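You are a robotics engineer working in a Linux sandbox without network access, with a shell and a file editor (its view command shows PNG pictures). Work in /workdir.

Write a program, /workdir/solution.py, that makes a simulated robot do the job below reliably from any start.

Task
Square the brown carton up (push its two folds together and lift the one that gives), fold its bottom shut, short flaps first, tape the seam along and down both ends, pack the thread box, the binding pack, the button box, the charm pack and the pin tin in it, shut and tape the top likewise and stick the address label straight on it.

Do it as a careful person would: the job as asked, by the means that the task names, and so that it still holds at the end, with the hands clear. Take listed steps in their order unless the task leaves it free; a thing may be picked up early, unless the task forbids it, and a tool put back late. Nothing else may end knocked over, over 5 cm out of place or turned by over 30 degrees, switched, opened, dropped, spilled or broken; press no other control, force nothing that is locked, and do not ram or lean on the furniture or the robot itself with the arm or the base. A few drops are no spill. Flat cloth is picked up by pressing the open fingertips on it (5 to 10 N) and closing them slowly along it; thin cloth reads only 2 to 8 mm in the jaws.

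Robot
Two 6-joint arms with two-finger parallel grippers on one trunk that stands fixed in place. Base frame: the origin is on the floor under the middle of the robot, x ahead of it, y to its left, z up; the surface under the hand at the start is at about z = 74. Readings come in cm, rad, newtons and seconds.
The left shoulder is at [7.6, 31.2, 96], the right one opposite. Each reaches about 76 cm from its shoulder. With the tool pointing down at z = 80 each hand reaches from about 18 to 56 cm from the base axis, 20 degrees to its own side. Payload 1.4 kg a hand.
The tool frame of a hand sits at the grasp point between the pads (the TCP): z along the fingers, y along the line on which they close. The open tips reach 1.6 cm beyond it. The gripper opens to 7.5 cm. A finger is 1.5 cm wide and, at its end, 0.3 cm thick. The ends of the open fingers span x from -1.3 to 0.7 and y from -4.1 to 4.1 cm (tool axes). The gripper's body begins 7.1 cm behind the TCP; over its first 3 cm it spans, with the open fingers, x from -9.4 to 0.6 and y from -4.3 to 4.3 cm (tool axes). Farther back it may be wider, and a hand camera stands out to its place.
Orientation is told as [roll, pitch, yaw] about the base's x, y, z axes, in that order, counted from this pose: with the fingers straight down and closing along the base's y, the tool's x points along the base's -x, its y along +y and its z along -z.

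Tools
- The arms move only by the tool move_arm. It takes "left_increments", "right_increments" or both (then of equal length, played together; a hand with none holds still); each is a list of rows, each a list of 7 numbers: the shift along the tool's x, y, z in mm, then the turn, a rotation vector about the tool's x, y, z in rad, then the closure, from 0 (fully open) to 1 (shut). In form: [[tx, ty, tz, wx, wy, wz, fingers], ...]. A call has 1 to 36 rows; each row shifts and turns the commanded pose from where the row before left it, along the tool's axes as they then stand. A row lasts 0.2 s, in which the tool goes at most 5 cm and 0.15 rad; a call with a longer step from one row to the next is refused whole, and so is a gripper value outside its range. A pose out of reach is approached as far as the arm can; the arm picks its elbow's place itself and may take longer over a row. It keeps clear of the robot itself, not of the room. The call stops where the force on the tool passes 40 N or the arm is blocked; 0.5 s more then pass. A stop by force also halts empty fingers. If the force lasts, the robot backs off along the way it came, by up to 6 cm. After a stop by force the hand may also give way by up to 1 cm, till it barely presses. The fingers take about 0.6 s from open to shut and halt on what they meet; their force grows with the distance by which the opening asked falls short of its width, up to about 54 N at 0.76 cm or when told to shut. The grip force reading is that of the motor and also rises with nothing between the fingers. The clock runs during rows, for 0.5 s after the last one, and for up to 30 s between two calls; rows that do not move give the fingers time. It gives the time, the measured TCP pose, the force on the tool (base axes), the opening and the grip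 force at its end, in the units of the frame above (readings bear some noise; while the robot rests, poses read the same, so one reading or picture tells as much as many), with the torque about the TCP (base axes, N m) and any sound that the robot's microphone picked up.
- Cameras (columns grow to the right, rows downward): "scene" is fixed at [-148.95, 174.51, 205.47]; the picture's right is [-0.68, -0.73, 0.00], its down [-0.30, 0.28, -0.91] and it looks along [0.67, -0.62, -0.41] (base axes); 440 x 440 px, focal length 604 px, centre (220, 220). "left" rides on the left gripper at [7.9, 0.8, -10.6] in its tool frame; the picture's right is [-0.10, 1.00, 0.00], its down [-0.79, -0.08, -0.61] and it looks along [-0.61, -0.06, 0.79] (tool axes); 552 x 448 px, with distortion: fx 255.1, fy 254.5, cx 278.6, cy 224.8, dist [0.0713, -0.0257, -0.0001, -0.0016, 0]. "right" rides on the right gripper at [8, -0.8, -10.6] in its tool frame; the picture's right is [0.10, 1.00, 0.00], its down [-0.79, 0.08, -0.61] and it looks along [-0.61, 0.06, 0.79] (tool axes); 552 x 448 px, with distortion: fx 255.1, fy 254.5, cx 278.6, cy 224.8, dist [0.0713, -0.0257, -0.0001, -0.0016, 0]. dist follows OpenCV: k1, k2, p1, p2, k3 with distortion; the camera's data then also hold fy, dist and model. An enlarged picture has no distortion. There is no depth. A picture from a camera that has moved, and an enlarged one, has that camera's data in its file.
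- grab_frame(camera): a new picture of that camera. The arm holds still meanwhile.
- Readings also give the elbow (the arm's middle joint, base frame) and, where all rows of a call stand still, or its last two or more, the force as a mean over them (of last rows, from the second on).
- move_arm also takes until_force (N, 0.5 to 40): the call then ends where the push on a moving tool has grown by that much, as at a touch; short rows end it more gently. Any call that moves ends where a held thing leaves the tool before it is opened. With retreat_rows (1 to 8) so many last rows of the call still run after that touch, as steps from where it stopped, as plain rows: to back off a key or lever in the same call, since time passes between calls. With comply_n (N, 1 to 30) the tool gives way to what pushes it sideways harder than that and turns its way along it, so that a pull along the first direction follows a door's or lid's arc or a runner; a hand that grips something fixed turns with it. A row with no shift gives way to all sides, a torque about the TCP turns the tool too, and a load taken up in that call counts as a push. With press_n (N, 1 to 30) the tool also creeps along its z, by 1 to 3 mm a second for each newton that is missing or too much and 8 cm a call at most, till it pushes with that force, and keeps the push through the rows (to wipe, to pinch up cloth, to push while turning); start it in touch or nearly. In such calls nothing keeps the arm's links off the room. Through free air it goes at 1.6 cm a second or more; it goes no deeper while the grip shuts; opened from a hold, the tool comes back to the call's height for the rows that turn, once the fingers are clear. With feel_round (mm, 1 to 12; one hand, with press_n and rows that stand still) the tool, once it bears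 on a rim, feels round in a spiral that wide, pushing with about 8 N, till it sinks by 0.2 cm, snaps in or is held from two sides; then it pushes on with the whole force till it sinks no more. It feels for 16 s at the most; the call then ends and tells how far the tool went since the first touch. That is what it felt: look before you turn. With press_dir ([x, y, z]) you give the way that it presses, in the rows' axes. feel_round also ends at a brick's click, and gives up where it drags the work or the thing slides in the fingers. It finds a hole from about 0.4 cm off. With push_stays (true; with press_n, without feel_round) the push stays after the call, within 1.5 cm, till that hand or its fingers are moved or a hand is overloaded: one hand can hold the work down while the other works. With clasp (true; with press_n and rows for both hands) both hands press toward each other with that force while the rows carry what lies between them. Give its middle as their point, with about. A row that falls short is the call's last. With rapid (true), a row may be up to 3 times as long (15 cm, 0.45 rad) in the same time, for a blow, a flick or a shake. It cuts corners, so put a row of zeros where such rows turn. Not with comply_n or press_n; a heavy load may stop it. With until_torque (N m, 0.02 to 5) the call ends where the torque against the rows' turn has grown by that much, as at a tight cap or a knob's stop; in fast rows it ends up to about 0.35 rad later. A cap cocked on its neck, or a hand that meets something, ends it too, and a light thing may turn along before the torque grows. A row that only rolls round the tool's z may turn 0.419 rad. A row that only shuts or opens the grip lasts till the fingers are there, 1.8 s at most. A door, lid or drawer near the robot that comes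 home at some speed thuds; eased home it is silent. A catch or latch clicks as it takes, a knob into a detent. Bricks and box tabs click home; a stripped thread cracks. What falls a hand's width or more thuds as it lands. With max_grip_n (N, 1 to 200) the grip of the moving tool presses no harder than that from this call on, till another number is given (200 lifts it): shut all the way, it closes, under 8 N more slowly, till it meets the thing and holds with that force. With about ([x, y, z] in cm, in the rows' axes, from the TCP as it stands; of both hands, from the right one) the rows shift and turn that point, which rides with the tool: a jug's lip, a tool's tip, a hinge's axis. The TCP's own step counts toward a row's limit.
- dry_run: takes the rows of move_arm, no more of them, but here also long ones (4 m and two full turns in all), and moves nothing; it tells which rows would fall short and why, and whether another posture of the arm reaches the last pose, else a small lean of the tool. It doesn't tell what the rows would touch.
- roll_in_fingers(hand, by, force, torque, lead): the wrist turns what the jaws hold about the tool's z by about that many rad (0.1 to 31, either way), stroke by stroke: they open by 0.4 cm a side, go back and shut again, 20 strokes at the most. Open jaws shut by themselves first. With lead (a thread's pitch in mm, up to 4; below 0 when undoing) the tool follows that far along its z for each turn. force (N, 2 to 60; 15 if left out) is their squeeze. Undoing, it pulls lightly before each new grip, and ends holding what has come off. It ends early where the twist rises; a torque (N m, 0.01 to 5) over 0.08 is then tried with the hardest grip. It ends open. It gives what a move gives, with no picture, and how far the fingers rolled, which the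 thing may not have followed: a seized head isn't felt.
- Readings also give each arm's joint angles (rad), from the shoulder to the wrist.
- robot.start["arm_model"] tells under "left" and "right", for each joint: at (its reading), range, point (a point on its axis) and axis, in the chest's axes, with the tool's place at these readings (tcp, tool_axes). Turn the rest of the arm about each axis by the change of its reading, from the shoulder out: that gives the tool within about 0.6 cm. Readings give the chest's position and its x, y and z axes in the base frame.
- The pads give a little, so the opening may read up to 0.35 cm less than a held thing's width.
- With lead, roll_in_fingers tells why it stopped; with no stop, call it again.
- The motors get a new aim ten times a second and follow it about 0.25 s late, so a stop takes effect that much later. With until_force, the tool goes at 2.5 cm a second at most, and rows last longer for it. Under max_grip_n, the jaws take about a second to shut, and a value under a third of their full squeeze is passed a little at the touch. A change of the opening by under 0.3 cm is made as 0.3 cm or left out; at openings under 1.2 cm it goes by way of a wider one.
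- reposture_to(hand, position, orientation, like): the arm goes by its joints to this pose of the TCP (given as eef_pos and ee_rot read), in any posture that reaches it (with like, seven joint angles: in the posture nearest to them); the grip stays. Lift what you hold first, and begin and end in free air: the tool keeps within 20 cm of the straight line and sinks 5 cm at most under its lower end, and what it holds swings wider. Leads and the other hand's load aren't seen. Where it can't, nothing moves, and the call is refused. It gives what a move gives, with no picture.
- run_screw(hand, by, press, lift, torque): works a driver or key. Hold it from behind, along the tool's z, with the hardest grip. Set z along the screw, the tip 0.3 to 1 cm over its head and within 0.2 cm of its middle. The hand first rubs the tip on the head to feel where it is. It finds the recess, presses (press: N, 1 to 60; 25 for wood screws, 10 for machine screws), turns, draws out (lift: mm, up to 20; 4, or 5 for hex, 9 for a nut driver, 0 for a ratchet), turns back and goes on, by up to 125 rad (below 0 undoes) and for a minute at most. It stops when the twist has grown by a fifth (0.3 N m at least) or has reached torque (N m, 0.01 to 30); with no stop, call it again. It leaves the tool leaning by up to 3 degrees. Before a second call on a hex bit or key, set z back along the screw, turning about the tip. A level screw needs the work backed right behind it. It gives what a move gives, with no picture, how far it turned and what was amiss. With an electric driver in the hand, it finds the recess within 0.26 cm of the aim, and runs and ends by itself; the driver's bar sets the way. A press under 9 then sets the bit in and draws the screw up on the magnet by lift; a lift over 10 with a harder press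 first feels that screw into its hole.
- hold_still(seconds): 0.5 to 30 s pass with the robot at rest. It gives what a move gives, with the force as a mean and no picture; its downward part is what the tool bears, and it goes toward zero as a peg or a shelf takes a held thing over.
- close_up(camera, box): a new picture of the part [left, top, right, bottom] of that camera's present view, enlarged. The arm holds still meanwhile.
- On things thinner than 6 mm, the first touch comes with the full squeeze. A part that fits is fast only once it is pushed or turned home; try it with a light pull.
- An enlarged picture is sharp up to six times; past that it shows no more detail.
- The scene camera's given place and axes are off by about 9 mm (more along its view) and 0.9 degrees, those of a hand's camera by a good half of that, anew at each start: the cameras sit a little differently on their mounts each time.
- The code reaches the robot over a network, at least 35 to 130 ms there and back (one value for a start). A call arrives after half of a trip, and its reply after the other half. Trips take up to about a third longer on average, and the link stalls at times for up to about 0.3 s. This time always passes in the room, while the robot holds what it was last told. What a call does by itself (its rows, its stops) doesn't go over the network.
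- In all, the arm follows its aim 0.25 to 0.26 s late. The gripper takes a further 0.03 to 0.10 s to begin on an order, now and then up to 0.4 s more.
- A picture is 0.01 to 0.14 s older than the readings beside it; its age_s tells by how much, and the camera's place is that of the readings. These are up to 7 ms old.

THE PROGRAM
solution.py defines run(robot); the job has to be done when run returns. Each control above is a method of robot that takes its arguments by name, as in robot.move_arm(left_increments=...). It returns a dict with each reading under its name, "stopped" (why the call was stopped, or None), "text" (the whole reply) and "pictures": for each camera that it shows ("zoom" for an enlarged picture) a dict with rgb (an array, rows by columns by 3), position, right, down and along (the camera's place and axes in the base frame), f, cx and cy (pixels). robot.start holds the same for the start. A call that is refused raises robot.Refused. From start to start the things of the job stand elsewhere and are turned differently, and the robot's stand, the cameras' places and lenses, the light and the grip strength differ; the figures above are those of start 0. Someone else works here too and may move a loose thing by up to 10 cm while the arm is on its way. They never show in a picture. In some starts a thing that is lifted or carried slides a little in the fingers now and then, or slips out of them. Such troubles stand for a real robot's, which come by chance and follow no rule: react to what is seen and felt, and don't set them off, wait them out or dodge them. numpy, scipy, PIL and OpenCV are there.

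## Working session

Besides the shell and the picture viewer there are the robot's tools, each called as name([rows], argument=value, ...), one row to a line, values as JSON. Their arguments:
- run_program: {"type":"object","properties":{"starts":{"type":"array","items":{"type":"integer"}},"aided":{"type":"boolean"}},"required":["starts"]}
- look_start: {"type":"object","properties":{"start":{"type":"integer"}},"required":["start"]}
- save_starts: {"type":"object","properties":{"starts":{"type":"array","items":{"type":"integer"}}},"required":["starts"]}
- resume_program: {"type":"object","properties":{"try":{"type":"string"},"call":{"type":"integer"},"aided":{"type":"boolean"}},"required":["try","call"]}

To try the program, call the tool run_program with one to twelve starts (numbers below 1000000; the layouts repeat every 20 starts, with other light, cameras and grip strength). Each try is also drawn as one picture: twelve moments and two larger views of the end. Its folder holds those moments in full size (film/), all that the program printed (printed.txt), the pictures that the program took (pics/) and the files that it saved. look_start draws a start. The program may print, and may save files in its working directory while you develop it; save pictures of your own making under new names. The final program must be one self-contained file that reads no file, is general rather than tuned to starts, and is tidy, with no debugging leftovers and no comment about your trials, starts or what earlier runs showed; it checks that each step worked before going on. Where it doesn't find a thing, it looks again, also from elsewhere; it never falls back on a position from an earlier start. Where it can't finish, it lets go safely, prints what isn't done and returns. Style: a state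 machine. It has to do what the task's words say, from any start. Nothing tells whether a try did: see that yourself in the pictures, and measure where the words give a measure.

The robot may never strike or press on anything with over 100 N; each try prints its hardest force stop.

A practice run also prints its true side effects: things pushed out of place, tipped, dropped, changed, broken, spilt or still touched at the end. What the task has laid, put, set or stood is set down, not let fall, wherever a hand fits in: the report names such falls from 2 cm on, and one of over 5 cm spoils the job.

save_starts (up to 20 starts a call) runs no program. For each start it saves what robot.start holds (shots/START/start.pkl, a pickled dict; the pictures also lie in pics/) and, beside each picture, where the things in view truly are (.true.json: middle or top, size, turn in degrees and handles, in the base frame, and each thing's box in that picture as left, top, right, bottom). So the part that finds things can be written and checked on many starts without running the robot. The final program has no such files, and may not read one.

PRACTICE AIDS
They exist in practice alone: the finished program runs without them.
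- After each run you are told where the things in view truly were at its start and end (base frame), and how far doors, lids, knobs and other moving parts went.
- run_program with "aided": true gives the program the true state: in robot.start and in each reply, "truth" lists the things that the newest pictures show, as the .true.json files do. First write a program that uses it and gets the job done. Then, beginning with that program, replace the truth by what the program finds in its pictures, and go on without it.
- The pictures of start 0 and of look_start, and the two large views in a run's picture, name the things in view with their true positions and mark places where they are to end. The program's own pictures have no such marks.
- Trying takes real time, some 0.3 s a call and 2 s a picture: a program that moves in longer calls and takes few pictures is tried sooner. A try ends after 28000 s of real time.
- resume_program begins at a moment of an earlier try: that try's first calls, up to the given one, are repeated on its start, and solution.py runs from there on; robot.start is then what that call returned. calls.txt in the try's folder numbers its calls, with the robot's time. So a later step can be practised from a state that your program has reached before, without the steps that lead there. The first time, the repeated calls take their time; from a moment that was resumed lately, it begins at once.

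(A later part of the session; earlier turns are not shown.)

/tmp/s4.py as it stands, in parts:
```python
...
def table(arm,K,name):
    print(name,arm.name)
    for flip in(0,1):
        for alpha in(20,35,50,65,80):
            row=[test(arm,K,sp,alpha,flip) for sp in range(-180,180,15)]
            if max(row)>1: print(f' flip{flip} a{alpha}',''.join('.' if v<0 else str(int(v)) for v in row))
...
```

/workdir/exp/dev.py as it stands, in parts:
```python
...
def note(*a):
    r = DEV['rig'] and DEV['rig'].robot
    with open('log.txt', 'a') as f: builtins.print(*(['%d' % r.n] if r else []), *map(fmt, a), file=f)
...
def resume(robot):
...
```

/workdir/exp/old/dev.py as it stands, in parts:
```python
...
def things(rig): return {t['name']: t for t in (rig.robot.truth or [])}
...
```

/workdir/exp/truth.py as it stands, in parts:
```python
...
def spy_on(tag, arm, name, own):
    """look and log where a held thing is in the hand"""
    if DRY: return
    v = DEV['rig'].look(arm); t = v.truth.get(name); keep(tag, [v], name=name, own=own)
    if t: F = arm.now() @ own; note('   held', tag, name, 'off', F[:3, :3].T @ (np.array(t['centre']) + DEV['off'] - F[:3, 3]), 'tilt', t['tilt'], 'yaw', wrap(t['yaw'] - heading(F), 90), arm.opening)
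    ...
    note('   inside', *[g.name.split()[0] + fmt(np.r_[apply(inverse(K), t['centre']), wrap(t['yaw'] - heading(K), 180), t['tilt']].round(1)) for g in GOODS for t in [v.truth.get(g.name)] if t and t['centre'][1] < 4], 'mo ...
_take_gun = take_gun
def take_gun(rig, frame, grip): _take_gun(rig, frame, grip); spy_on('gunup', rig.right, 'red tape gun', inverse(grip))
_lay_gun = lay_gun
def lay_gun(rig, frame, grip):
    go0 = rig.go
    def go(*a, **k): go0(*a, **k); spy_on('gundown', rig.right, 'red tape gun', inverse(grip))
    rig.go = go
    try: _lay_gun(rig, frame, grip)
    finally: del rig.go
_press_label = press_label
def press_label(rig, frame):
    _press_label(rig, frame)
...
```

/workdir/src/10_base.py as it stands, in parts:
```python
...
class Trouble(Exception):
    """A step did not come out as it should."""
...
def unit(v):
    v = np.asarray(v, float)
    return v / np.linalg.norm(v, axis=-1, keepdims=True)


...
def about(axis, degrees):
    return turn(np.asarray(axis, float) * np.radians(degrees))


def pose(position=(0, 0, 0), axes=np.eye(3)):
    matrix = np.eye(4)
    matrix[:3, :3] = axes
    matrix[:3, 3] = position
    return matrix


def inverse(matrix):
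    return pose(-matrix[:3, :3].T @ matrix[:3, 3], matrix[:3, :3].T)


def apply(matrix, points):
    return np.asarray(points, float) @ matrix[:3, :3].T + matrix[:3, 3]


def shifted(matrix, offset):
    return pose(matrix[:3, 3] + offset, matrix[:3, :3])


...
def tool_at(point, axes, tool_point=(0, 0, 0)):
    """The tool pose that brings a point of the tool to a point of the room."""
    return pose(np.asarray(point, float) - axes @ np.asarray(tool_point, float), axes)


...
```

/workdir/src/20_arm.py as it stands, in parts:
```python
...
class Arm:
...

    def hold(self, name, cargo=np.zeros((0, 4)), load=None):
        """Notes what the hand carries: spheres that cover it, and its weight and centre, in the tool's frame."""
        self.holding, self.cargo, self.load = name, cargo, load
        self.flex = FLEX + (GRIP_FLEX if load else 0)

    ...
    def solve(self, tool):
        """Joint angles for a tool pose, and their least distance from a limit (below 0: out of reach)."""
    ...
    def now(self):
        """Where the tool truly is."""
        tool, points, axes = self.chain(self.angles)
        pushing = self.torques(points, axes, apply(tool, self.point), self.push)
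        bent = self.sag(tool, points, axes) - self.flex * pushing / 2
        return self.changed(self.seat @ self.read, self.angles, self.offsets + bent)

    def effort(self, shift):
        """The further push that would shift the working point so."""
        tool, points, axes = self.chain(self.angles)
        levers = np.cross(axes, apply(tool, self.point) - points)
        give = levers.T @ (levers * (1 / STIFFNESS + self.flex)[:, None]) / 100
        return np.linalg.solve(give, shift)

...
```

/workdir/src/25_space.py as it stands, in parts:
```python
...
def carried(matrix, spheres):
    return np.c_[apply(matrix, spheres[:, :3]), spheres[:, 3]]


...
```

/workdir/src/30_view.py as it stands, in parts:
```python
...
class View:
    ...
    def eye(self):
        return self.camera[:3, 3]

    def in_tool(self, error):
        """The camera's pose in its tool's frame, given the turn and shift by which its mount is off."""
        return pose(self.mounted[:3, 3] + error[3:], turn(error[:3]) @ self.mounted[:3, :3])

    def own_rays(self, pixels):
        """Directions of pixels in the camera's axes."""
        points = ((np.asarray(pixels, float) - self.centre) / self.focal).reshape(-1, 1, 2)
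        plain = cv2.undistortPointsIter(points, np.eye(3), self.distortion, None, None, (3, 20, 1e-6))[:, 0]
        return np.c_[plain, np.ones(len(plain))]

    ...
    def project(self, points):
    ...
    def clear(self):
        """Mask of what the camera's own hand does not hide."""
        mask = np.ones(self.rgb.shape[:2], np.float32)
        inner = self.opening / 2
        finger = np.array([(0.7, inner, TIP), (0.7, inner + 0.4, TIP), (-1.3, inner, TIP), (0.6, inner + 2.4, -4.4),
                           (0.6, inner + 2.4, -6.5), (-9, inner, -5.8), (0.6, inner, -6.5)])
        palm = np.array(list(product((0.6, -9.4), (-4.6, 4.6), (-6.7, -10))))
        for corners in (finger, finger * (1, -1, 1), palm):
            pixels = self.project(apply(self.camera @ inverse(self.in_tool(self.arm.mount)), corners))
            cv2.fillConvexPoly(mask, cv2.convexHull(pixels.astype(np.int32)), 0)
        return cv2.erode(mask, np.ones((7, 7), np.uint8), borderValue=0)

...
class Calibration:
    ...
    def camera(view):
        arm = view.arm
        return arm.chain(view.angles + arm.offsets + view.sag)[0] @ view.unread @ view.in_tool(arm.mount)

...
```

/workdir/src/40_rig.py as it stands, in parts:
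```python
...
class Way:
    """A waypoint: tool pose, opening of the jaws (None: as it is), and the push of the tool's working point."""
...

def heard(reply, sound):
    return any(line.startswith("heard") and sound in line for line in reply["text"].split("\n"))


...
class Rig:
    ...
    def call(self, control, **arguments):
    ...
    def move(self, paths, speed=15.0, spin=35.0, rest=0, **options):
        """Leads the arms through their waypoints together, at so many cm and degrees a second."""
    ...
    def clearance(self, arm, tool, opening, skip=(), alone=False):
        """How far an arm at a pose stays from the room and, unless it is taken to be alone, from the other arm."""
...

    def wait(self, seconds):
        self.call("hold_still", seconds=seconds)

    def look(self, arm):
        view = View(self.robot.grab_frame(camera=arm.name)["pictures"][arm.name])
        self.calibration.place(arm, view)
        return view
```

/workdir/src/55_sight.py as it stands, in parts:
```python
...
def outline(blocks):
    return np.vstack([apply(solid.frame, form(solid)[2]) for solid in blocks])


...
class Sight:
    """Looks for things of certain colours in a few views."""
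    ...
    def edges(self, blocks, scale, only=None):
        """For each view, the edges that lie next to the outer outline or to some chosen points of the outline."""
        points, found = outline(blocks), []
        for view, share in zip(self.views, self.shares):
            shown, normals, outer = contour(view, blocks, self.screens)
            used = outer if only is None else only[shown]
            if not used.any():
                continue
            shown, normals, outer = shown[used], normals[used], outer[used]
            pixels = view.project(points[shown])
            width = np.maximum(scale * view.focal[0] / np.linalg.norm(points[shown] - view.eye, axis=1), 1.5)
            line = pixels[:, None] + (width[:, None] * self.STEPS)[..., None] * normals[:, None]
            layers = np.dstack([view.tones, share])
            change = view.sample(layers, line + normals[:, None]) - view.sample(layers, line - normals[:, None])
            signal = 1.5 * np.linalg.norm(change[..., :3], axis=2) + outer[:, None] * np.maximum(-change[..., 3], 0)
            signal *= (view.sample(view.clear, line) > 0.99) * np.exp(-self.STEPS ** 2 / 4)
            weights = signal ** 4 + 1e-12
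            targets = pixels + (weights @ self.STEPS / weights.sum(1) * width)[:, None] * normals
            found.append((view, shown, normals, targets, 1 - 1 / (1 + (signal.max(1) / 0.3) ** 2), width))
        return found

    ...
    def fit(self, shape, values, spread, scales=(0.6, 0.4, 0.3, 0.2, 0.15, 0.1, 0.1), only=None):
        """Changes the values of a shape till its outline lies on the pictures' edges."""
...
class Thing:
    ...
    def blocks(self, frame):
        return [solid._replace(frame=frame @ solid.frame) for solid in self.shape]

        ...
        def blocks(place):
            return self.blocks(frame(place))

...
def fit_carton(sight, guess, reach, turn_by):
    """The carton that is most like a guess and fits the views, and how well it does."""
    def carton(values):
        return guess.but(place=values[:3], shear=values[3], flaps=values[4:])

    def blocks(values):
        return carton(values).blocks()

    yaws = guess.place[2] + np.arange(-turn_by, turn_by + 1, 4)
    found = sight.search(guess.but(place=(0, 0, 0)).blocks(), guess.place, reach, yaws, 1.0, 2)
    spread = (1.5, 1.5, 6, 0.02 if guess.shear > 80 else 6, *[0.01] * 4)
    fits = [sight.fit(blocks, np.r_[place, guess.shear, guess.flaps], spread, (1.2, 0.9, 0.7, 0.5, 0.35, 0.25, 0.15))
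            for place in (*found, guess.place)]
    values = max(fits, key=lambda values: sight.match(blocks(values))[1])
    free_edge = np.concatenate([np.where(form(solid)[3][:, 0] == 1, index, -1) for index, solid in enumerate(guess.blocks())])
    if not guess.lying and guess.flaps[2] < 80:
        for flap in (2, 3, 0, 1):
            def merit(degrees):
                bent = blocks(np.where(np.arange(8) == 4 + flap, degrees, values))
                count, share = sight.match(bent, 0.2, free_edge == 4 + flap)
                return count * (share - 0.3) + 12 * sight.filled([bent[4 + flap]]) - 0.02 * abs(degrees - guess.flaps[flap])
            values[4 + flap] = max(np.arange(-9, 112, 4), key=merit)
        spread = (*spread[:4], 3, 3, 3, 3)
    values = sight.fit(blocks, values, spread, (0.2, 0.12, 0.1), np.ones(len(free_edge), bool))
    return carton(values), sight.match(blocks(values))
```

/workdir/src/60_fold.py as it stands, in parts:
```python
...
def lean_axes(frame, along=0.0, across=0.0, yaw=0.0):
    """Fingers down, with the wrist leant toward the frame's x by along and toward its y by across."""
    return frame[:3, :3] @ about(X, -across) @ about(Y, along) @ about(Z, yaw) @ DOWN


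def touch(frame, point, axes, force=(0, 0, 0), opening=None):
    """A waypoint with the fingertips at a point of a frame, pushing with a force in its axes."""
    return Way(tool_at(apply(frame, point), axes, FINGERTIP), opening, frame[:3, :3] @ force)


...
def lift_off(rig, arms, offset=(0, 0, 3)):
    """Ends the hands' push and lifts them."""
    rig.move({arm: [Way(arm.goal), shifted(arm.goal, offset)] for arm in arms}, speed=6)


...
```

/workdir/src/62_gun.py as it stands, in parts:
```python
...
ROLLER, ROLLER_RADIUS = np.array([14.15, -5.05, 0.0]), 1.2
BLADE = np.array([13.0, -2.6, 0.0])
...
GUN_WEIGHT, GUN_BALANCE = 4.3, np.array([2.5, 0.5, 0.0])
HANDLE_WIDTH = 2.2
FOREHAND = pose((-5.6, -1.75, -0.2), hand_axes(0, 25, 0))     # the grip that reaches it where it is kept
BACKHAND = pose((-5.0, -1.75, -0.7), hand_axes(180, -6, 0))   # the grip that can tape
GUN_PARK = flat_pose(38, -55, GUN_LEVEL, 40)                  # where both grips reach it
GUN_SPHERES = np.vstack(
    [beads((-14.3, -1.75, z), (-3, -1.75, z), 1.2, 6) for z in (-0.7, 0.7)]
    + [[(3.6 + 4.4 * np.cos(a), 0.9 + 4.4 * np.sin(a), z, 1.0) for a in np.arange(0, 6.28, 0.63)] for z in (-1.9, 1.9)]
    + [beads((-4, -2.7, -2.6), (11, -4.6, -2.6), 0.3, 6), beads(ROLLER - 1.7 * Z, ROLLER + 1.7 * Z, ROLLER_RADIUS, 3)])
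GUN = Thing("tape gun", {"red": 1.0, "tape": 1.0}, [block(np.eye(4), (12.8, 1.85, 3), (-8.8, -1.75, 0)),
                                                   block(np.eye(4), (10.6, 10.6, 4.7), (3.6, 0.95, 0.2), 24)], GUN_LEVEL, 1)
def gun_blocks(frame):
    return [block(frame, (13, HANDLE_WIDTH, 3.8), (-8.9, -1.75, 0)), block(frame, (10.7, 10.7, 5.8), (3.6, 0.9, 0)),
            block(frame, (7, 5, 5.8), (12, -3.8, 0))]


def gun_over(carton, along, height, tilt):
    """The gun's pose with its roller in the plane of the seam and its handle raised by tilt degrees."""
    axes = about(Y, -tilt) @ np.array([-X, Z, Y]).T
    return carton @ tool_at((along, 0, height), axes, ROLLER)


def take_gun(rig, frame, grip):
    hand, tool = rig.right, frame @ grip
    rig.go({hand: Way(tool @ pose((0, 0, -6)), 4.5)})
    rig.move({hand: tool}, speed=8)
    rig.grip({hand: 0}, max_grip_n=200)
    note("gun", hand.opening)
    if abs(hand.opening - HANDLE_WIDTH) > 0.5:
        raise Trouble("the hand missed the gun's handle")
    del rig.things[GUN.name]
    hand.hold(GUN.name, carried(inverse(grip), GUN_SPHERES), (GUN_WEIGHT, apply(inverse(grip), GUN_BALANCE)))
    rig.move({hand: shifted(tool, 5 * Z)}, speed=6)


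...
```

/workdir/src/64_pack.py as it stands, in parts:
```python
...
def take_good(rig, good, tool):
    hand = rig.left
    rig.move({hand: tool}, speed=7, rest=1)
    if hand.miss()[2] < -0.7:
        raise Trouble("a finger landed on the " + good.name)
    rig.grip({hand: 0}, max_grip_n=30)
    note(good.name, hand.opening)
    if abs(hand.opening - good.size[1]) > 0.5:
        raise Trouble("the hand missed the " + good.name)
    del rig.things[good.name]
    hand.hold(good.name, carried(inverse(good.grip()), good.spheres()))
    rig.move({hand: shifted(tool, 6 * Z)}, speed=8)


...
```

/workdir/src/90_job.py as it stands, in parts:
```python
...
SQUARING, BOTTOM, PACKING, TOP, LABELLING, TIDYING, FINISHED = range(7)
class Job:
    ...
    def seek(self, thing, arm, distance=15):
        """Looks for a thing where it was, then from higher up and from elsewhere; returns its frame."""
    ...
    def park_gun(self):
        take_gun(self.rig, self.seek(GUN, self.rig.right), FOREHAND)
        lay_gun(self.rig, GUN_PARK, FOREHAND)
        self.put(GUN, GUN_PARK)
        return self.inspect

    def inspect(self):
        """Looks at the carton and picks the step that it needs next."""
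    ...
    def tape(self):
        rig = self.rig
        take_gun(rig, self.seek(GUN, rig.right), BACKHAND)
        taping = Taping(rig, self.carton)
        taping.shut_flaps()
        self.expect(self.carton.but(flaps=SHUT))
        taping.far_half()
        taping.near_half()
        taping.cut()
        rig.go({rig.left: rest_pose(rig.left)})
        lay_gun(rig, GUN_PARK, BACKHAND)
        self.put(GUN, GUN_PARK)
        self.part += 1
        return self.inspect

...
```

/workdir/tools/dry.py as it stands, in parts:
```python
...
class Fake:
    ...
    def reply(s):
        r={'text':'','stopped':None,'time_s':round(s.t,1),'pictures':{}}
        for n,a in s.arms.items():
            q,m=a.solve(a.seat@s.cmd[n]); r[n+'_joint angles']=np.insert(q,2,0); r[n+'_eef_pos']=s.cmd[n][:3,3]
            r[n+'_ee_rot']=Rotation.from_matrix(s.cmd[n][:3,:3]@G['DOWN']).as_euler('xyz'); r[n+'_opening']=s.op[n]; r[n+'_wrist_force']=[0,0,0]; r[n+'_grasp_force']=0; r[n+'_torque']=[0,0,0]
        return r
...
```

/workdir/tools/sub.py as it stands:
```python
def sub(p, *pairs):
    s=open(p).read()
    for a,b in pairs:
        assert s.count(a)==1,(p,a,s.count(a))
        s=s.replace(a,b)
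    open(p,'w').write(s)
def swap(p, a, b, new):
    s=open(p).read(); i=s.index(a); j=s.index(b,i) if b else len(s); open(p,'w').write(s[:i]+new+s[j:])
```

```bash
cd /workdir
python3 - <<'E'
exec(open('tools/sub.py').read())
swap('src/62_gun.py','def take_gun(',None,'''def hold_gun(hand, grip):
    hand.hold(GUN.name, carried(inverse(grip), GUN_SPHERES), (GUN_WEIGHT, apply(inverse(grip), GUN_BALANCE)), grip)


def gun_room(rig, frame, grip):
    """How much room the hand has to take the gun at a place or to lay it there; below 0 it cannot."""
    tools = [frame @ grip @ pose((0, 0, -back)) for back in (0, 6)] + [shifted(frame @ grip, 5 * Z)]
    return min(min(10 * rig.right.solve(tool)[1] - 0.3, rig.clearance(rig.right, tool, 4.5, (GUN.name,), True) + 0.5)
               for tool in tools)


def grip_gun(rig, frame, grip):
    hand, tool = rig.right, frame @ grip
    rig.go({hand: Way(tool @ pose((0, 0, -6)), 4.5)})
    rig.move({hand: tool}, speed=8)
    rig.grip({hand: 0}, max_grip_n=200)
    note("gun", hand.opening)
    if abs(hand.opening - HANDLE_WIDTH) > 0.5:
        raise Trouble("the hand missed the gun's handle")
    del rig.things[GUN.name]
    hold_gun(hand, grip)


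def lay_gun(rig, frame):
    hand, tool = rig.right, frame @ rig.right.grip
    rig.go({hand: shifted(tool, 4 * Z)}, speed=18)
    rig.move({hand: shifted(tool, 0.1 * Z)}, speed=4)
    hand.hold(None)
    rig.move({hand: tool})
    rig.grip({hand: 4.5})
    rig.things[GUN.name] = gun_blocks(frame)
    rig.move({hand: tool @ pose((0, 0, -6))})


class Taping:
    """One strip of tape: up the far wall, along the seam, and down the near wall.

    It begins while the gripped gun still lies on the table.
    """

    END, TOP = LENGTH / 2 + ROLLER_RADIUS, LID + ROLLER_RADIUS   # the roller's middle on a wall and on the flaps
    LEG = 5.5

    def __init__(self, rig, carton):
        self.rig, self.hand, self.frame = rig, rig.right, carton.frame
        self.extra = np.zeros(3)       # push that makes up for the drag, in the carton's axes
        self.rise = 0.0                # by how much the roller lies higher than the arm's readings tell
        self.at = None                 # the roller's last step: along the seam, height and tilt
        self.whole = True              # no break has been heard
        self.gripped = self.seen = self.sight_gun(np.zeros(5))

    @staticmethod
    def slid(values):
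        """The gun's change of pose if it shifts and turns between the pads."""
        return tool_at(BACKHAND[:3, 3] + values[:3], about(Y, values[3]) @ about(Z, values[4]), BACKHAND[:3, 3])

    def sight_gun(self, guess):
        view = self.rig.look(self.hand)
        frame = view.hand() @ inverse(BACKHAND)
        return Sight([view], GUN.colours).fit(lambda values: GUN.blocks(frame @ self.slid(values)), guess,
                                              (0.6, 0.1, 0.25, 8, 1.5), (0.5, 0.35, 0.25, 0.15, 0.1, 0.07, 0.05), True)

    def gun_has_slid(self):
        """Looks how the gun sits in the fingers, and allows for a change from now on."""
        self.seen = self.sight_gun(self.seen)
        grip = inverse(self.slid((self.seen - self.gripped) * (1, 0, 1, 1, 0))) @ BACKHAND
        change = np.linalg.norm(apply(inverse(grip), ROLLER) - apply(inverse(self.hand.grip), ROLLER))
        note("   slid", self.seen - self.gripped, change)
        if change > 0.6:
            hold_gun(self.hand, grip)
        return change > 0.6

    def way(self, along, height, tilt, push=(0, 0, 0)):
        return Way(gun_over(self.frame, along, height - self.rise, tilt) @ self.hand.grip, None,
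                   self.frame[:3, :3] @ push, apply(inverse(self.hand.grip), ROLLER))

    def roll(self, steps, normal=(0, 0, 0), force=0.0):
        """Leads the roller through steps while it presses along a normal, and never back; returns the sounds."""
        hand, axes, normal, sounds = self.hand, self.frame[:3, :3], np.asarray(normal, float), set()
        for step in steps:
            ahead = unit((step[0] - self.at[0], 0, step[1] - self.at[1]))
            if self.gun_has_slid():
                sounds |= heard(self.rig.move({hand: self.way(*step, -normal)}, speed=4, spin=20))
            for _ in range(3):
                sounds |= heard(self.rig.move({hand: self.way(*step, normal * force + self.extra)}, speed=4, spin=20))
                miss = hand.miss() @ axes
                miss -= normal * (normal @ miss)
                behind = miss @ ahead
                self.extra = self.extra + 0.7 * hand.effort(axes @ (miss - 0.5 * ahead * min(behind, 0))) @ axes
                self.extra /= max(1, np.linalg.norm(self.extra) / 6)
                note("roll", step, apply(inverse(self.frame) @ hand.now(), hand.point), self.extra, hand.opening, np.degrees(np.arcsin(-(hand.now() @ inverse(hand.grip))[2, ::2])), *sounds)
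                if np.linalg.norm(miss) > 3:
                    raise Trouble("the roller has left its way")
                if behind < 0.5:
                    break
            self.at = step
        return sounds

    def lay(self, steps, normal, force):
        """Rolls where tape has to be heard paying out, and not breaking."""
        sounds = self.roll(steps, normal, force)
        self.whole &= "rip" in sounds and "snap" not in sounds

    def shut_flaps(self):
        """The left hand's open fingers press both long flaps down."""
        hand, axes = self.rig.left, lean_axes(self.frame, 30, 0, 180)
        self.rig.go({hand: touch(self.frame, (6, 0, LID + 8), axes, opening=JAW)})
        steps = ((4, 0, JAW), (3, 8, 7), (1.5, 14, 6), (0.3, 20, 5))
        self.rig.move({hand: [touch(self.frame, (6, 0, LID + rise), axes, -force * Z, opening)
                              for rise, force, opening in steps]}, speed=4, rest=1)
        note("shut", hand.miss())
        if hand.miss()[2] < -0.8:
            raise Trouble("the long flaps do not go down")

    def steady(self, point, lean):
        """One fingertip holds the carton; more force than this would drive it into the card."""
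        hand, axes = self.rig.left, lean_axes(self.frame, *lean)
        lift_off(self.rig, [hand], self.frame[:3, :3] @ (1.5, -2, 3))
        self.rig.go({hand: touch(self.frame, (*point, LID + 3), axes, opening=0)})
        self.rig.move({hand: [touch(self.frame, (*point, LID + 0.4), axes, -force * Z) for force in (0, 13)]}, speed=4)

    def far_half(self):
        hand, end, top = self.hand, self.END, self.TOP
        start = (-end, LID - self.LEG, 96)
        self.rig.go({hand: self.way(-end - 2.5, *start[1:])}, speed=15)
        if self.gun_has_slid():
            self.rig.move({hand: self.way(-end - 2.5, *start[1:])}, speed=4)
        self.rig.move({hand: [self.way(*start), self.way(*start, 7 * X + 0.7 * Z)]}, speed=3, rest=3)
        self.at, self.extra = start, 1.5 * Z
        self.roll([(-end, LID - 4, 96)], X, 7)
        self.lay([(-end, LID - depth, 96) for depth in (2.5, 1.2)], X, 7)
        self.roll([(-end, LID - 0.9, 96)], X, 1)
        self.extra /= 2
        self.roll([(-end, top, 95), (-9.8, top, 92)])
        self.extra[2] = 0
        self.lay([(-9, top, 90), (-7, top, 88), (-4.5, top, 84)], -Z, 11)

    def near_half(self):
        end, top = self.END, self.TOP
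        self.steady((1.8, -6.3), (16, -47, 173))
        self.extra = 1.3 * X
        self.lay([(-1.5, top, 76), (1.5, top, 68), (4.5, top, 59), (7.5, top, 51), (10.3, top, 45)], -Z, 9)
        self.steady((-2.5, -2.2), (22, -46, 179))
        self.extra /= 2
        self.roll([(11, top, 45)], -Z, 1)
        self.rise = np.clip(self.hand.miss()[2] - CARD / 2, 0, 0.8)
        self.roll([(end + 0.6, top - 0.2, 43), (end + 0.7, LID - 0.6, 41), (end + 0.4, LID - 1.8, 40)])
        self.extra = -0.5 * Z
        self.roll([(end - 0.2, LID - 2.0, 40)], -X, 3)
        self.extra[2] -= 1
        self.lay([(end, LID - 3.6, 40)], -X, 6)
        self.roll([(end, LID - self.LEG, 40)], -X, 6)

    def cut(self):
        """Tips the gun till its blade bites, and backs off."""
        hand = self.hand
        for tilt in range(47, 73, 5):
            reach = max(ROLLER_RADIUS, -apply(gun_over(np.eye(4), 0, 0, tilt), BLADE)[0])
            way = self.way(LENGTH / 2 + reach, LID - self.LEG, tilt, self.extra - 6 * X)
            if "snap" in heard(self.rig.move({hand: way}, speed=3, spin=15)):
                break
        note("cut", tilt)
        self.rig.move({hand: self.way(self.END + 4, LID - 5, 58)}, speed=3)
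        lift_off(self.rig, [self.rig.left], (0, 2, 3))
''')
sub('src/40_rig.py',('''def heard(reply, sound):
    return any(line.startswith("heard") and sound in line for line in reply["text"].split("\\n"))''','''def heard(reply):
    """The sounds that the microphone picked up during a call."""
    return set(re.findall(r"\\w+", " ".join(re.findall(r"heard:(.*)", reply["text"]))))'''))
sub('src/20_arm.py',('''    def hold(self, name, cargo=np.zeros((0, 4)), load=None):
        """Notes what the hand carries: spheres that cover it, and its weight and centre, in the tool's frame."""
        self.holding, self.cargo, self.load = name, cargo, load''','''    def hold(self, name, cargo=np.zeros((0, 4)), load=None, grip=None):
        """Notes what the hand carries: spheres that cover it and its weight and centre, in the tool's frame,
        and the tool's pose in the thing's frame."""
        self.holding, self.cargo, self.load, self.grip = name, cargo, load, grip'''))
sub('src/30_view.py',('''    def own_rays(self''','''    def hand(self):
        """The pose of the tool that bears the camera."""
        return self.camera @ inverse(self.in_tool(self.arm.mount))

    def own_rays(self'''),("self.project(apply(self.camera @ inverse(self.in_tool(self.arm.mount)), corners))","self.project(apply(self.hand(), corners))"))
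sub('src/55_sight.py',('''        """For each view, the edges that lie next to the outer outline or to some chosen points of the outline."""''','''        """For each view, the edges next to the outer outline, or to chosen points of it (True: to all)."""'''),
 ("used = outer if only is None else only[shown]","used = outer if only is None else np.broadcast_to(only, len(points))[shown]"),
 ("(0.2, 0.12, 0.1), np.ones(len(free_edge), bool))","(0.2, 0.12, 0.1), True)"))
sub('src/90_job.py',('''        take_gun(self.rig, self.seek(GUN, self.rig.right), FOREHAND)
        lay_gun(self.rig, GUN_PARK, FOREHAND)''','''        grip_gun(self.rig, self.seek(GUN, self.rig.right), FOREHAND)
        self.rig.lift(self.rig.right)
        lay_gun(self.rig, GUN_PARK)'''),('''        take_gun(rig, self.seek(GUN, rig.right), BACKHAND)
        taping = Taping(rig, self.carton)
''','''        grip_gun(rig, self.seek(GUN, rig.right), BACKHAND)
        taping = Taping(rig, self.carton)
        rig.lift(rig.right)
'''),("lay_gun(rig, GUN_PARK, BACKHAND)","note('whole', taping.whole)\n        lay_gun(rig, GUN_PARK)"),('''        take_gun(self.rig, self.seek(GUN, self.rig.right), FOREHAND)
        lay_gun(self.rig, self.gun_home, FOREHAND)''','''        grip_gun(self.rig, self.seek(GUN, self.rig.right), FOREHAND)
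        self.rig.lift(self.rig.right)
        lay_gun(self.rig, self.gun_home)'''))
sub('src/40_rig.py',('''    def wait(self''','''    def lift(self, arm):
        """Lifts what a hand has gripped, and makes sure that it has come along."""
        opening = arm.opening
        self.move({arm: shifted(arm.goal, 5.5 * Z)}, speed=7)
        if arm.opening < opening - 0.7:
            raise Trouble("the %s has slipped out" % arm.holding)

    def wait(self'''))
sub('src/64_pack.py',("    rig.move({hand: shifted(tool, 6 * Z)}, speed=8)","    rig.lift(hand)"))
swap('exp/truth.py','_take_gun = take_gun','_press_label = press_label','''_lay_gun = lay_gun
def lay_gun(rig, frame):
    go0 = rig.go
    def go(*a, **k): go0(*a, **k); spy_on('gundown', rig.right, 'red tape gun', inverse(rig.right.grip))
    rig.go = go
    try: _lay_gun(rig, frame)
    finally: del rig.go
if DRY: Taping.sight_gun = lambda self, guess: np.array(eval(os.environ.get('SLID', '0,0,0,0,0'))) * hasattr(self, 'seen')
''')
E
cat > exp/e34.py <<'E'
def run(robot):
    job=resume(robot); job.part=BOTTOM
    try: job.tape(); job.inspect()
    except Trouble as t: note(t)
E
cat tools/dry.py | head -70; ls runs/065_start21/cp | sort -n | tr '\n' ' '
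```

```text
"""kinematics-only run of solution.py"""
import glob,json,pickle,sys,os,numpy as np
os.makedirs('/tmp/dry',exist_ok=True); os.chdir('/tmp/dry')
if os.path.exists('log.txt'): os.remove('log.txt')
G={'DRY':True}; exec(compile(open('/workdir/solution.py').read(),'solution.py','exec'),G); G['DRY']=True
from scipy.spatial.transform import Rotation
class Fake:
    class Refused(Exception): pass
    def __init__(s):
        n=os.environ.get('S','16'); s.start=pickle.load(open(f'/workdir/shots/{n}/start.pkl','rb')); s.start['truth']=[t for k in('13',n) for f in glob.glob(f'/workdir/shots/{k}/pics/*.true.json') for t in json.load(open(f))['things']]; s.arms={n:G['Arm'](n,s.start) for n in('left','right')}
        s.cmd={n:a.read for n,a in s.arms.items()}; s.op={n:7.5 for n in s.arms}; s.t=0; s.worst={}
    def reply(s):
        r={'text':'','stopped':None,'time_s':round(s.t,1),'pictures':{}}
        for n,a in s.arms.items():
            q,m=a.solve(a.seat@s.cmd[n]); r[n+'_joint angles']=np.insert(q,2,0); r[n+'_eef_pos']=s.cmd[n][:3,3]
            r[n+'_ee_rot']=Rotation.from_matrix(s.cmd[n][:3,:3]@G['DOWN']).as_euler('xyz'); r[n+'_opening']=s.op[n]; r[n+'_wrist_force']=[0,0,0]; r[n+'_grasp_force']=0; r[n+'_torque']=[0,0,0]
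        return r
    def move_arm(s,**k):
        for n in s.arms:
            for row in k.get(n+'_increments',[]):
                s.cmd[n]=s.cmd[n]@G['pose'](np.array(row[:3])/10,G['turn'](row[3:6])); s.op[n]=7.5*(1-row[6])
        s.t+=0.5+0.2*max(len(k.get(n+'_increments',[])) for n in s.arms); return s.reply()
    def reposture_to(s,**k): return s.reply()
    def hold_still(s,seconds): s.t+=seconds; return s.reply()
rows0=G['Rig'].rows; SEEN={}
def rows(self,arm,ways,counts):
    r=rows0(self,arm,ways,counts); SEEN[arm.name]=r[1]; return r
G['Rig'].rows=rows; move0=G['Rig'].move
def move(self,paths,*a,**k):
    SEEN.clear(); before={x.name:(None,x.goal,None,x.closure) for x in self.arms}; r=move0(self,paths,*a,**k); n=max(len(v) for v in SEEN.values()); w={}
    room={**{k:v for k,v in self.things.items() if k!='carton' and sys._getframe(1).f_code.co_name!='grip' and k.split()[-1] not in sys._getframe(1).f_code.co_name and 'good' not in sys._getframe(1).f_code.co_name},'plate':G['FURNITURE'][1:3],'board':G['FURNITURE'][3:]}
    for i in range(n):
        S={}
        for x in self.arms:
            st=SEEN[x.name][i] if x.name in SEEN else before[x.name]; E=x.eased(st[1],x.point); S[x.name]=G['body'](x,E,7.5*(1-st[3])); m=(6-np.degrees(G['gap'](E,st[1])[1]))/10
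            if x.name in SEEN:
                w[x.name+' eased6']=min(w.get(x.name+' eased6',9),m*10)
                if S[x.name] is not None:
                    for key,b in room.items(): w[x.name+' '+key]=min(w.get(x.name+' '+key,9),G['distance_to_blocks'](S[x.name],b))
                    if 'carton' in self.things and sys._getframe(1).f_code.co_name=='travel':
                        T=S[x.name]; T=T[np.linalg.norm(T[:,:3]-st[1][:3,3],axis=1)>5.5]; w[x.name+' carton']=min(w.get(x.name+' carton',9),G['distance_to_blocks'](T,self.things['carton'])+.4)
        if all(v is not None for v in S.values()): w['arms']=min(w.get('arms',9),G['distance_between'](S['left'],S['right'])-.5)
    for i in range(n):
        C=[G['body'](x,x.seat@(SEEN[x.name][i][0] if x.name in SEEN else x.command),7.5*(1-x.closure)) for x in self.arms]
        if all(c is not None for c in C):
            n0=len(self.right.cargo); R=np.delete(C[1],np.s_[len(C[1])-17-n0:len(C[1])-17],0)
            w['links-4']=min(w.get('links-4',9),G['distance_between'](C[0][-13:],R)-4,G['distance_between'](C[0],R[-13:])-4)
    if sys._getframe(1).f_code.co_name!='travel':
        for k,v in w.items():
            if v<G.setdefault('WORST',{}).get(k,(9,))[0]: G['WORST'][k]=(round(float(v),1),next(f.function for f in __import__('inspect').stack()[1:] if f.function not in('insist','grip','roll','lift_off')))
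    bad={k:round(float(v),1) for k,v in w.items() if v<0.6}
    if bad:
        import traceback; print('WARN',[(f.name,f.lineno) for f in traceback.extract_stack()[:-1] if f.filename=='solution.py'][-2:],bad)
    return r
G['Rig'].move=move
now0=G['Arm'].now; G['Arm'].now=lambda a: a.goal if hasattr(a,'goal') else now0(a)
G['Calibration'].settle=lambda s,v:True
grip0=G['Rig'].grip
def grip(self,o,**k):
    r=grip0(self,o,**k); import inspect; fr=inspect.stack()[1]
    if fr.function=='take_gun': self.right.opening=2.2
    if fr.function=='take_good': self.left.opening=fr.frame.f_locals['good'].size[1]
    return r
G['Rig'].grip=grip
f=Fake()
if 'true_carton' in G: G['DEV']['place']=G['true_carton']({t['name']:t for fn in glob.glob('/workdir/shots/%s/pics/*.true.json'%os.environ.get('S','16')) for t in json.load(open(fn))['things']},G['Carton'](G['FLAT_PLACE'],True,88))[0].place
G['run'](f); print('dry ok, t=%.0f'%f.t)
27.pkl 45.pkl 50.pkl 63.pkl 69.pkl 81.pkl 87.pkl 98.pkl 103.pkl 119.pkl 125.pkl 134.pkl 139.pkl 174.pkl 180.pkl 237.pkl 243.pkl 252.pkl 258.pkl 269.pkl 274.pkl 294.pkl 315.pkl 333.pkl 351.pkl 369.pkl 374.pkl 383.pkl 388.pkl 404.pkl 410.pkl 450.pkl 456.pkl 513.pkl 519.pkl 532.pkl 538.pkl 573.pkl 579.pkl 
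```

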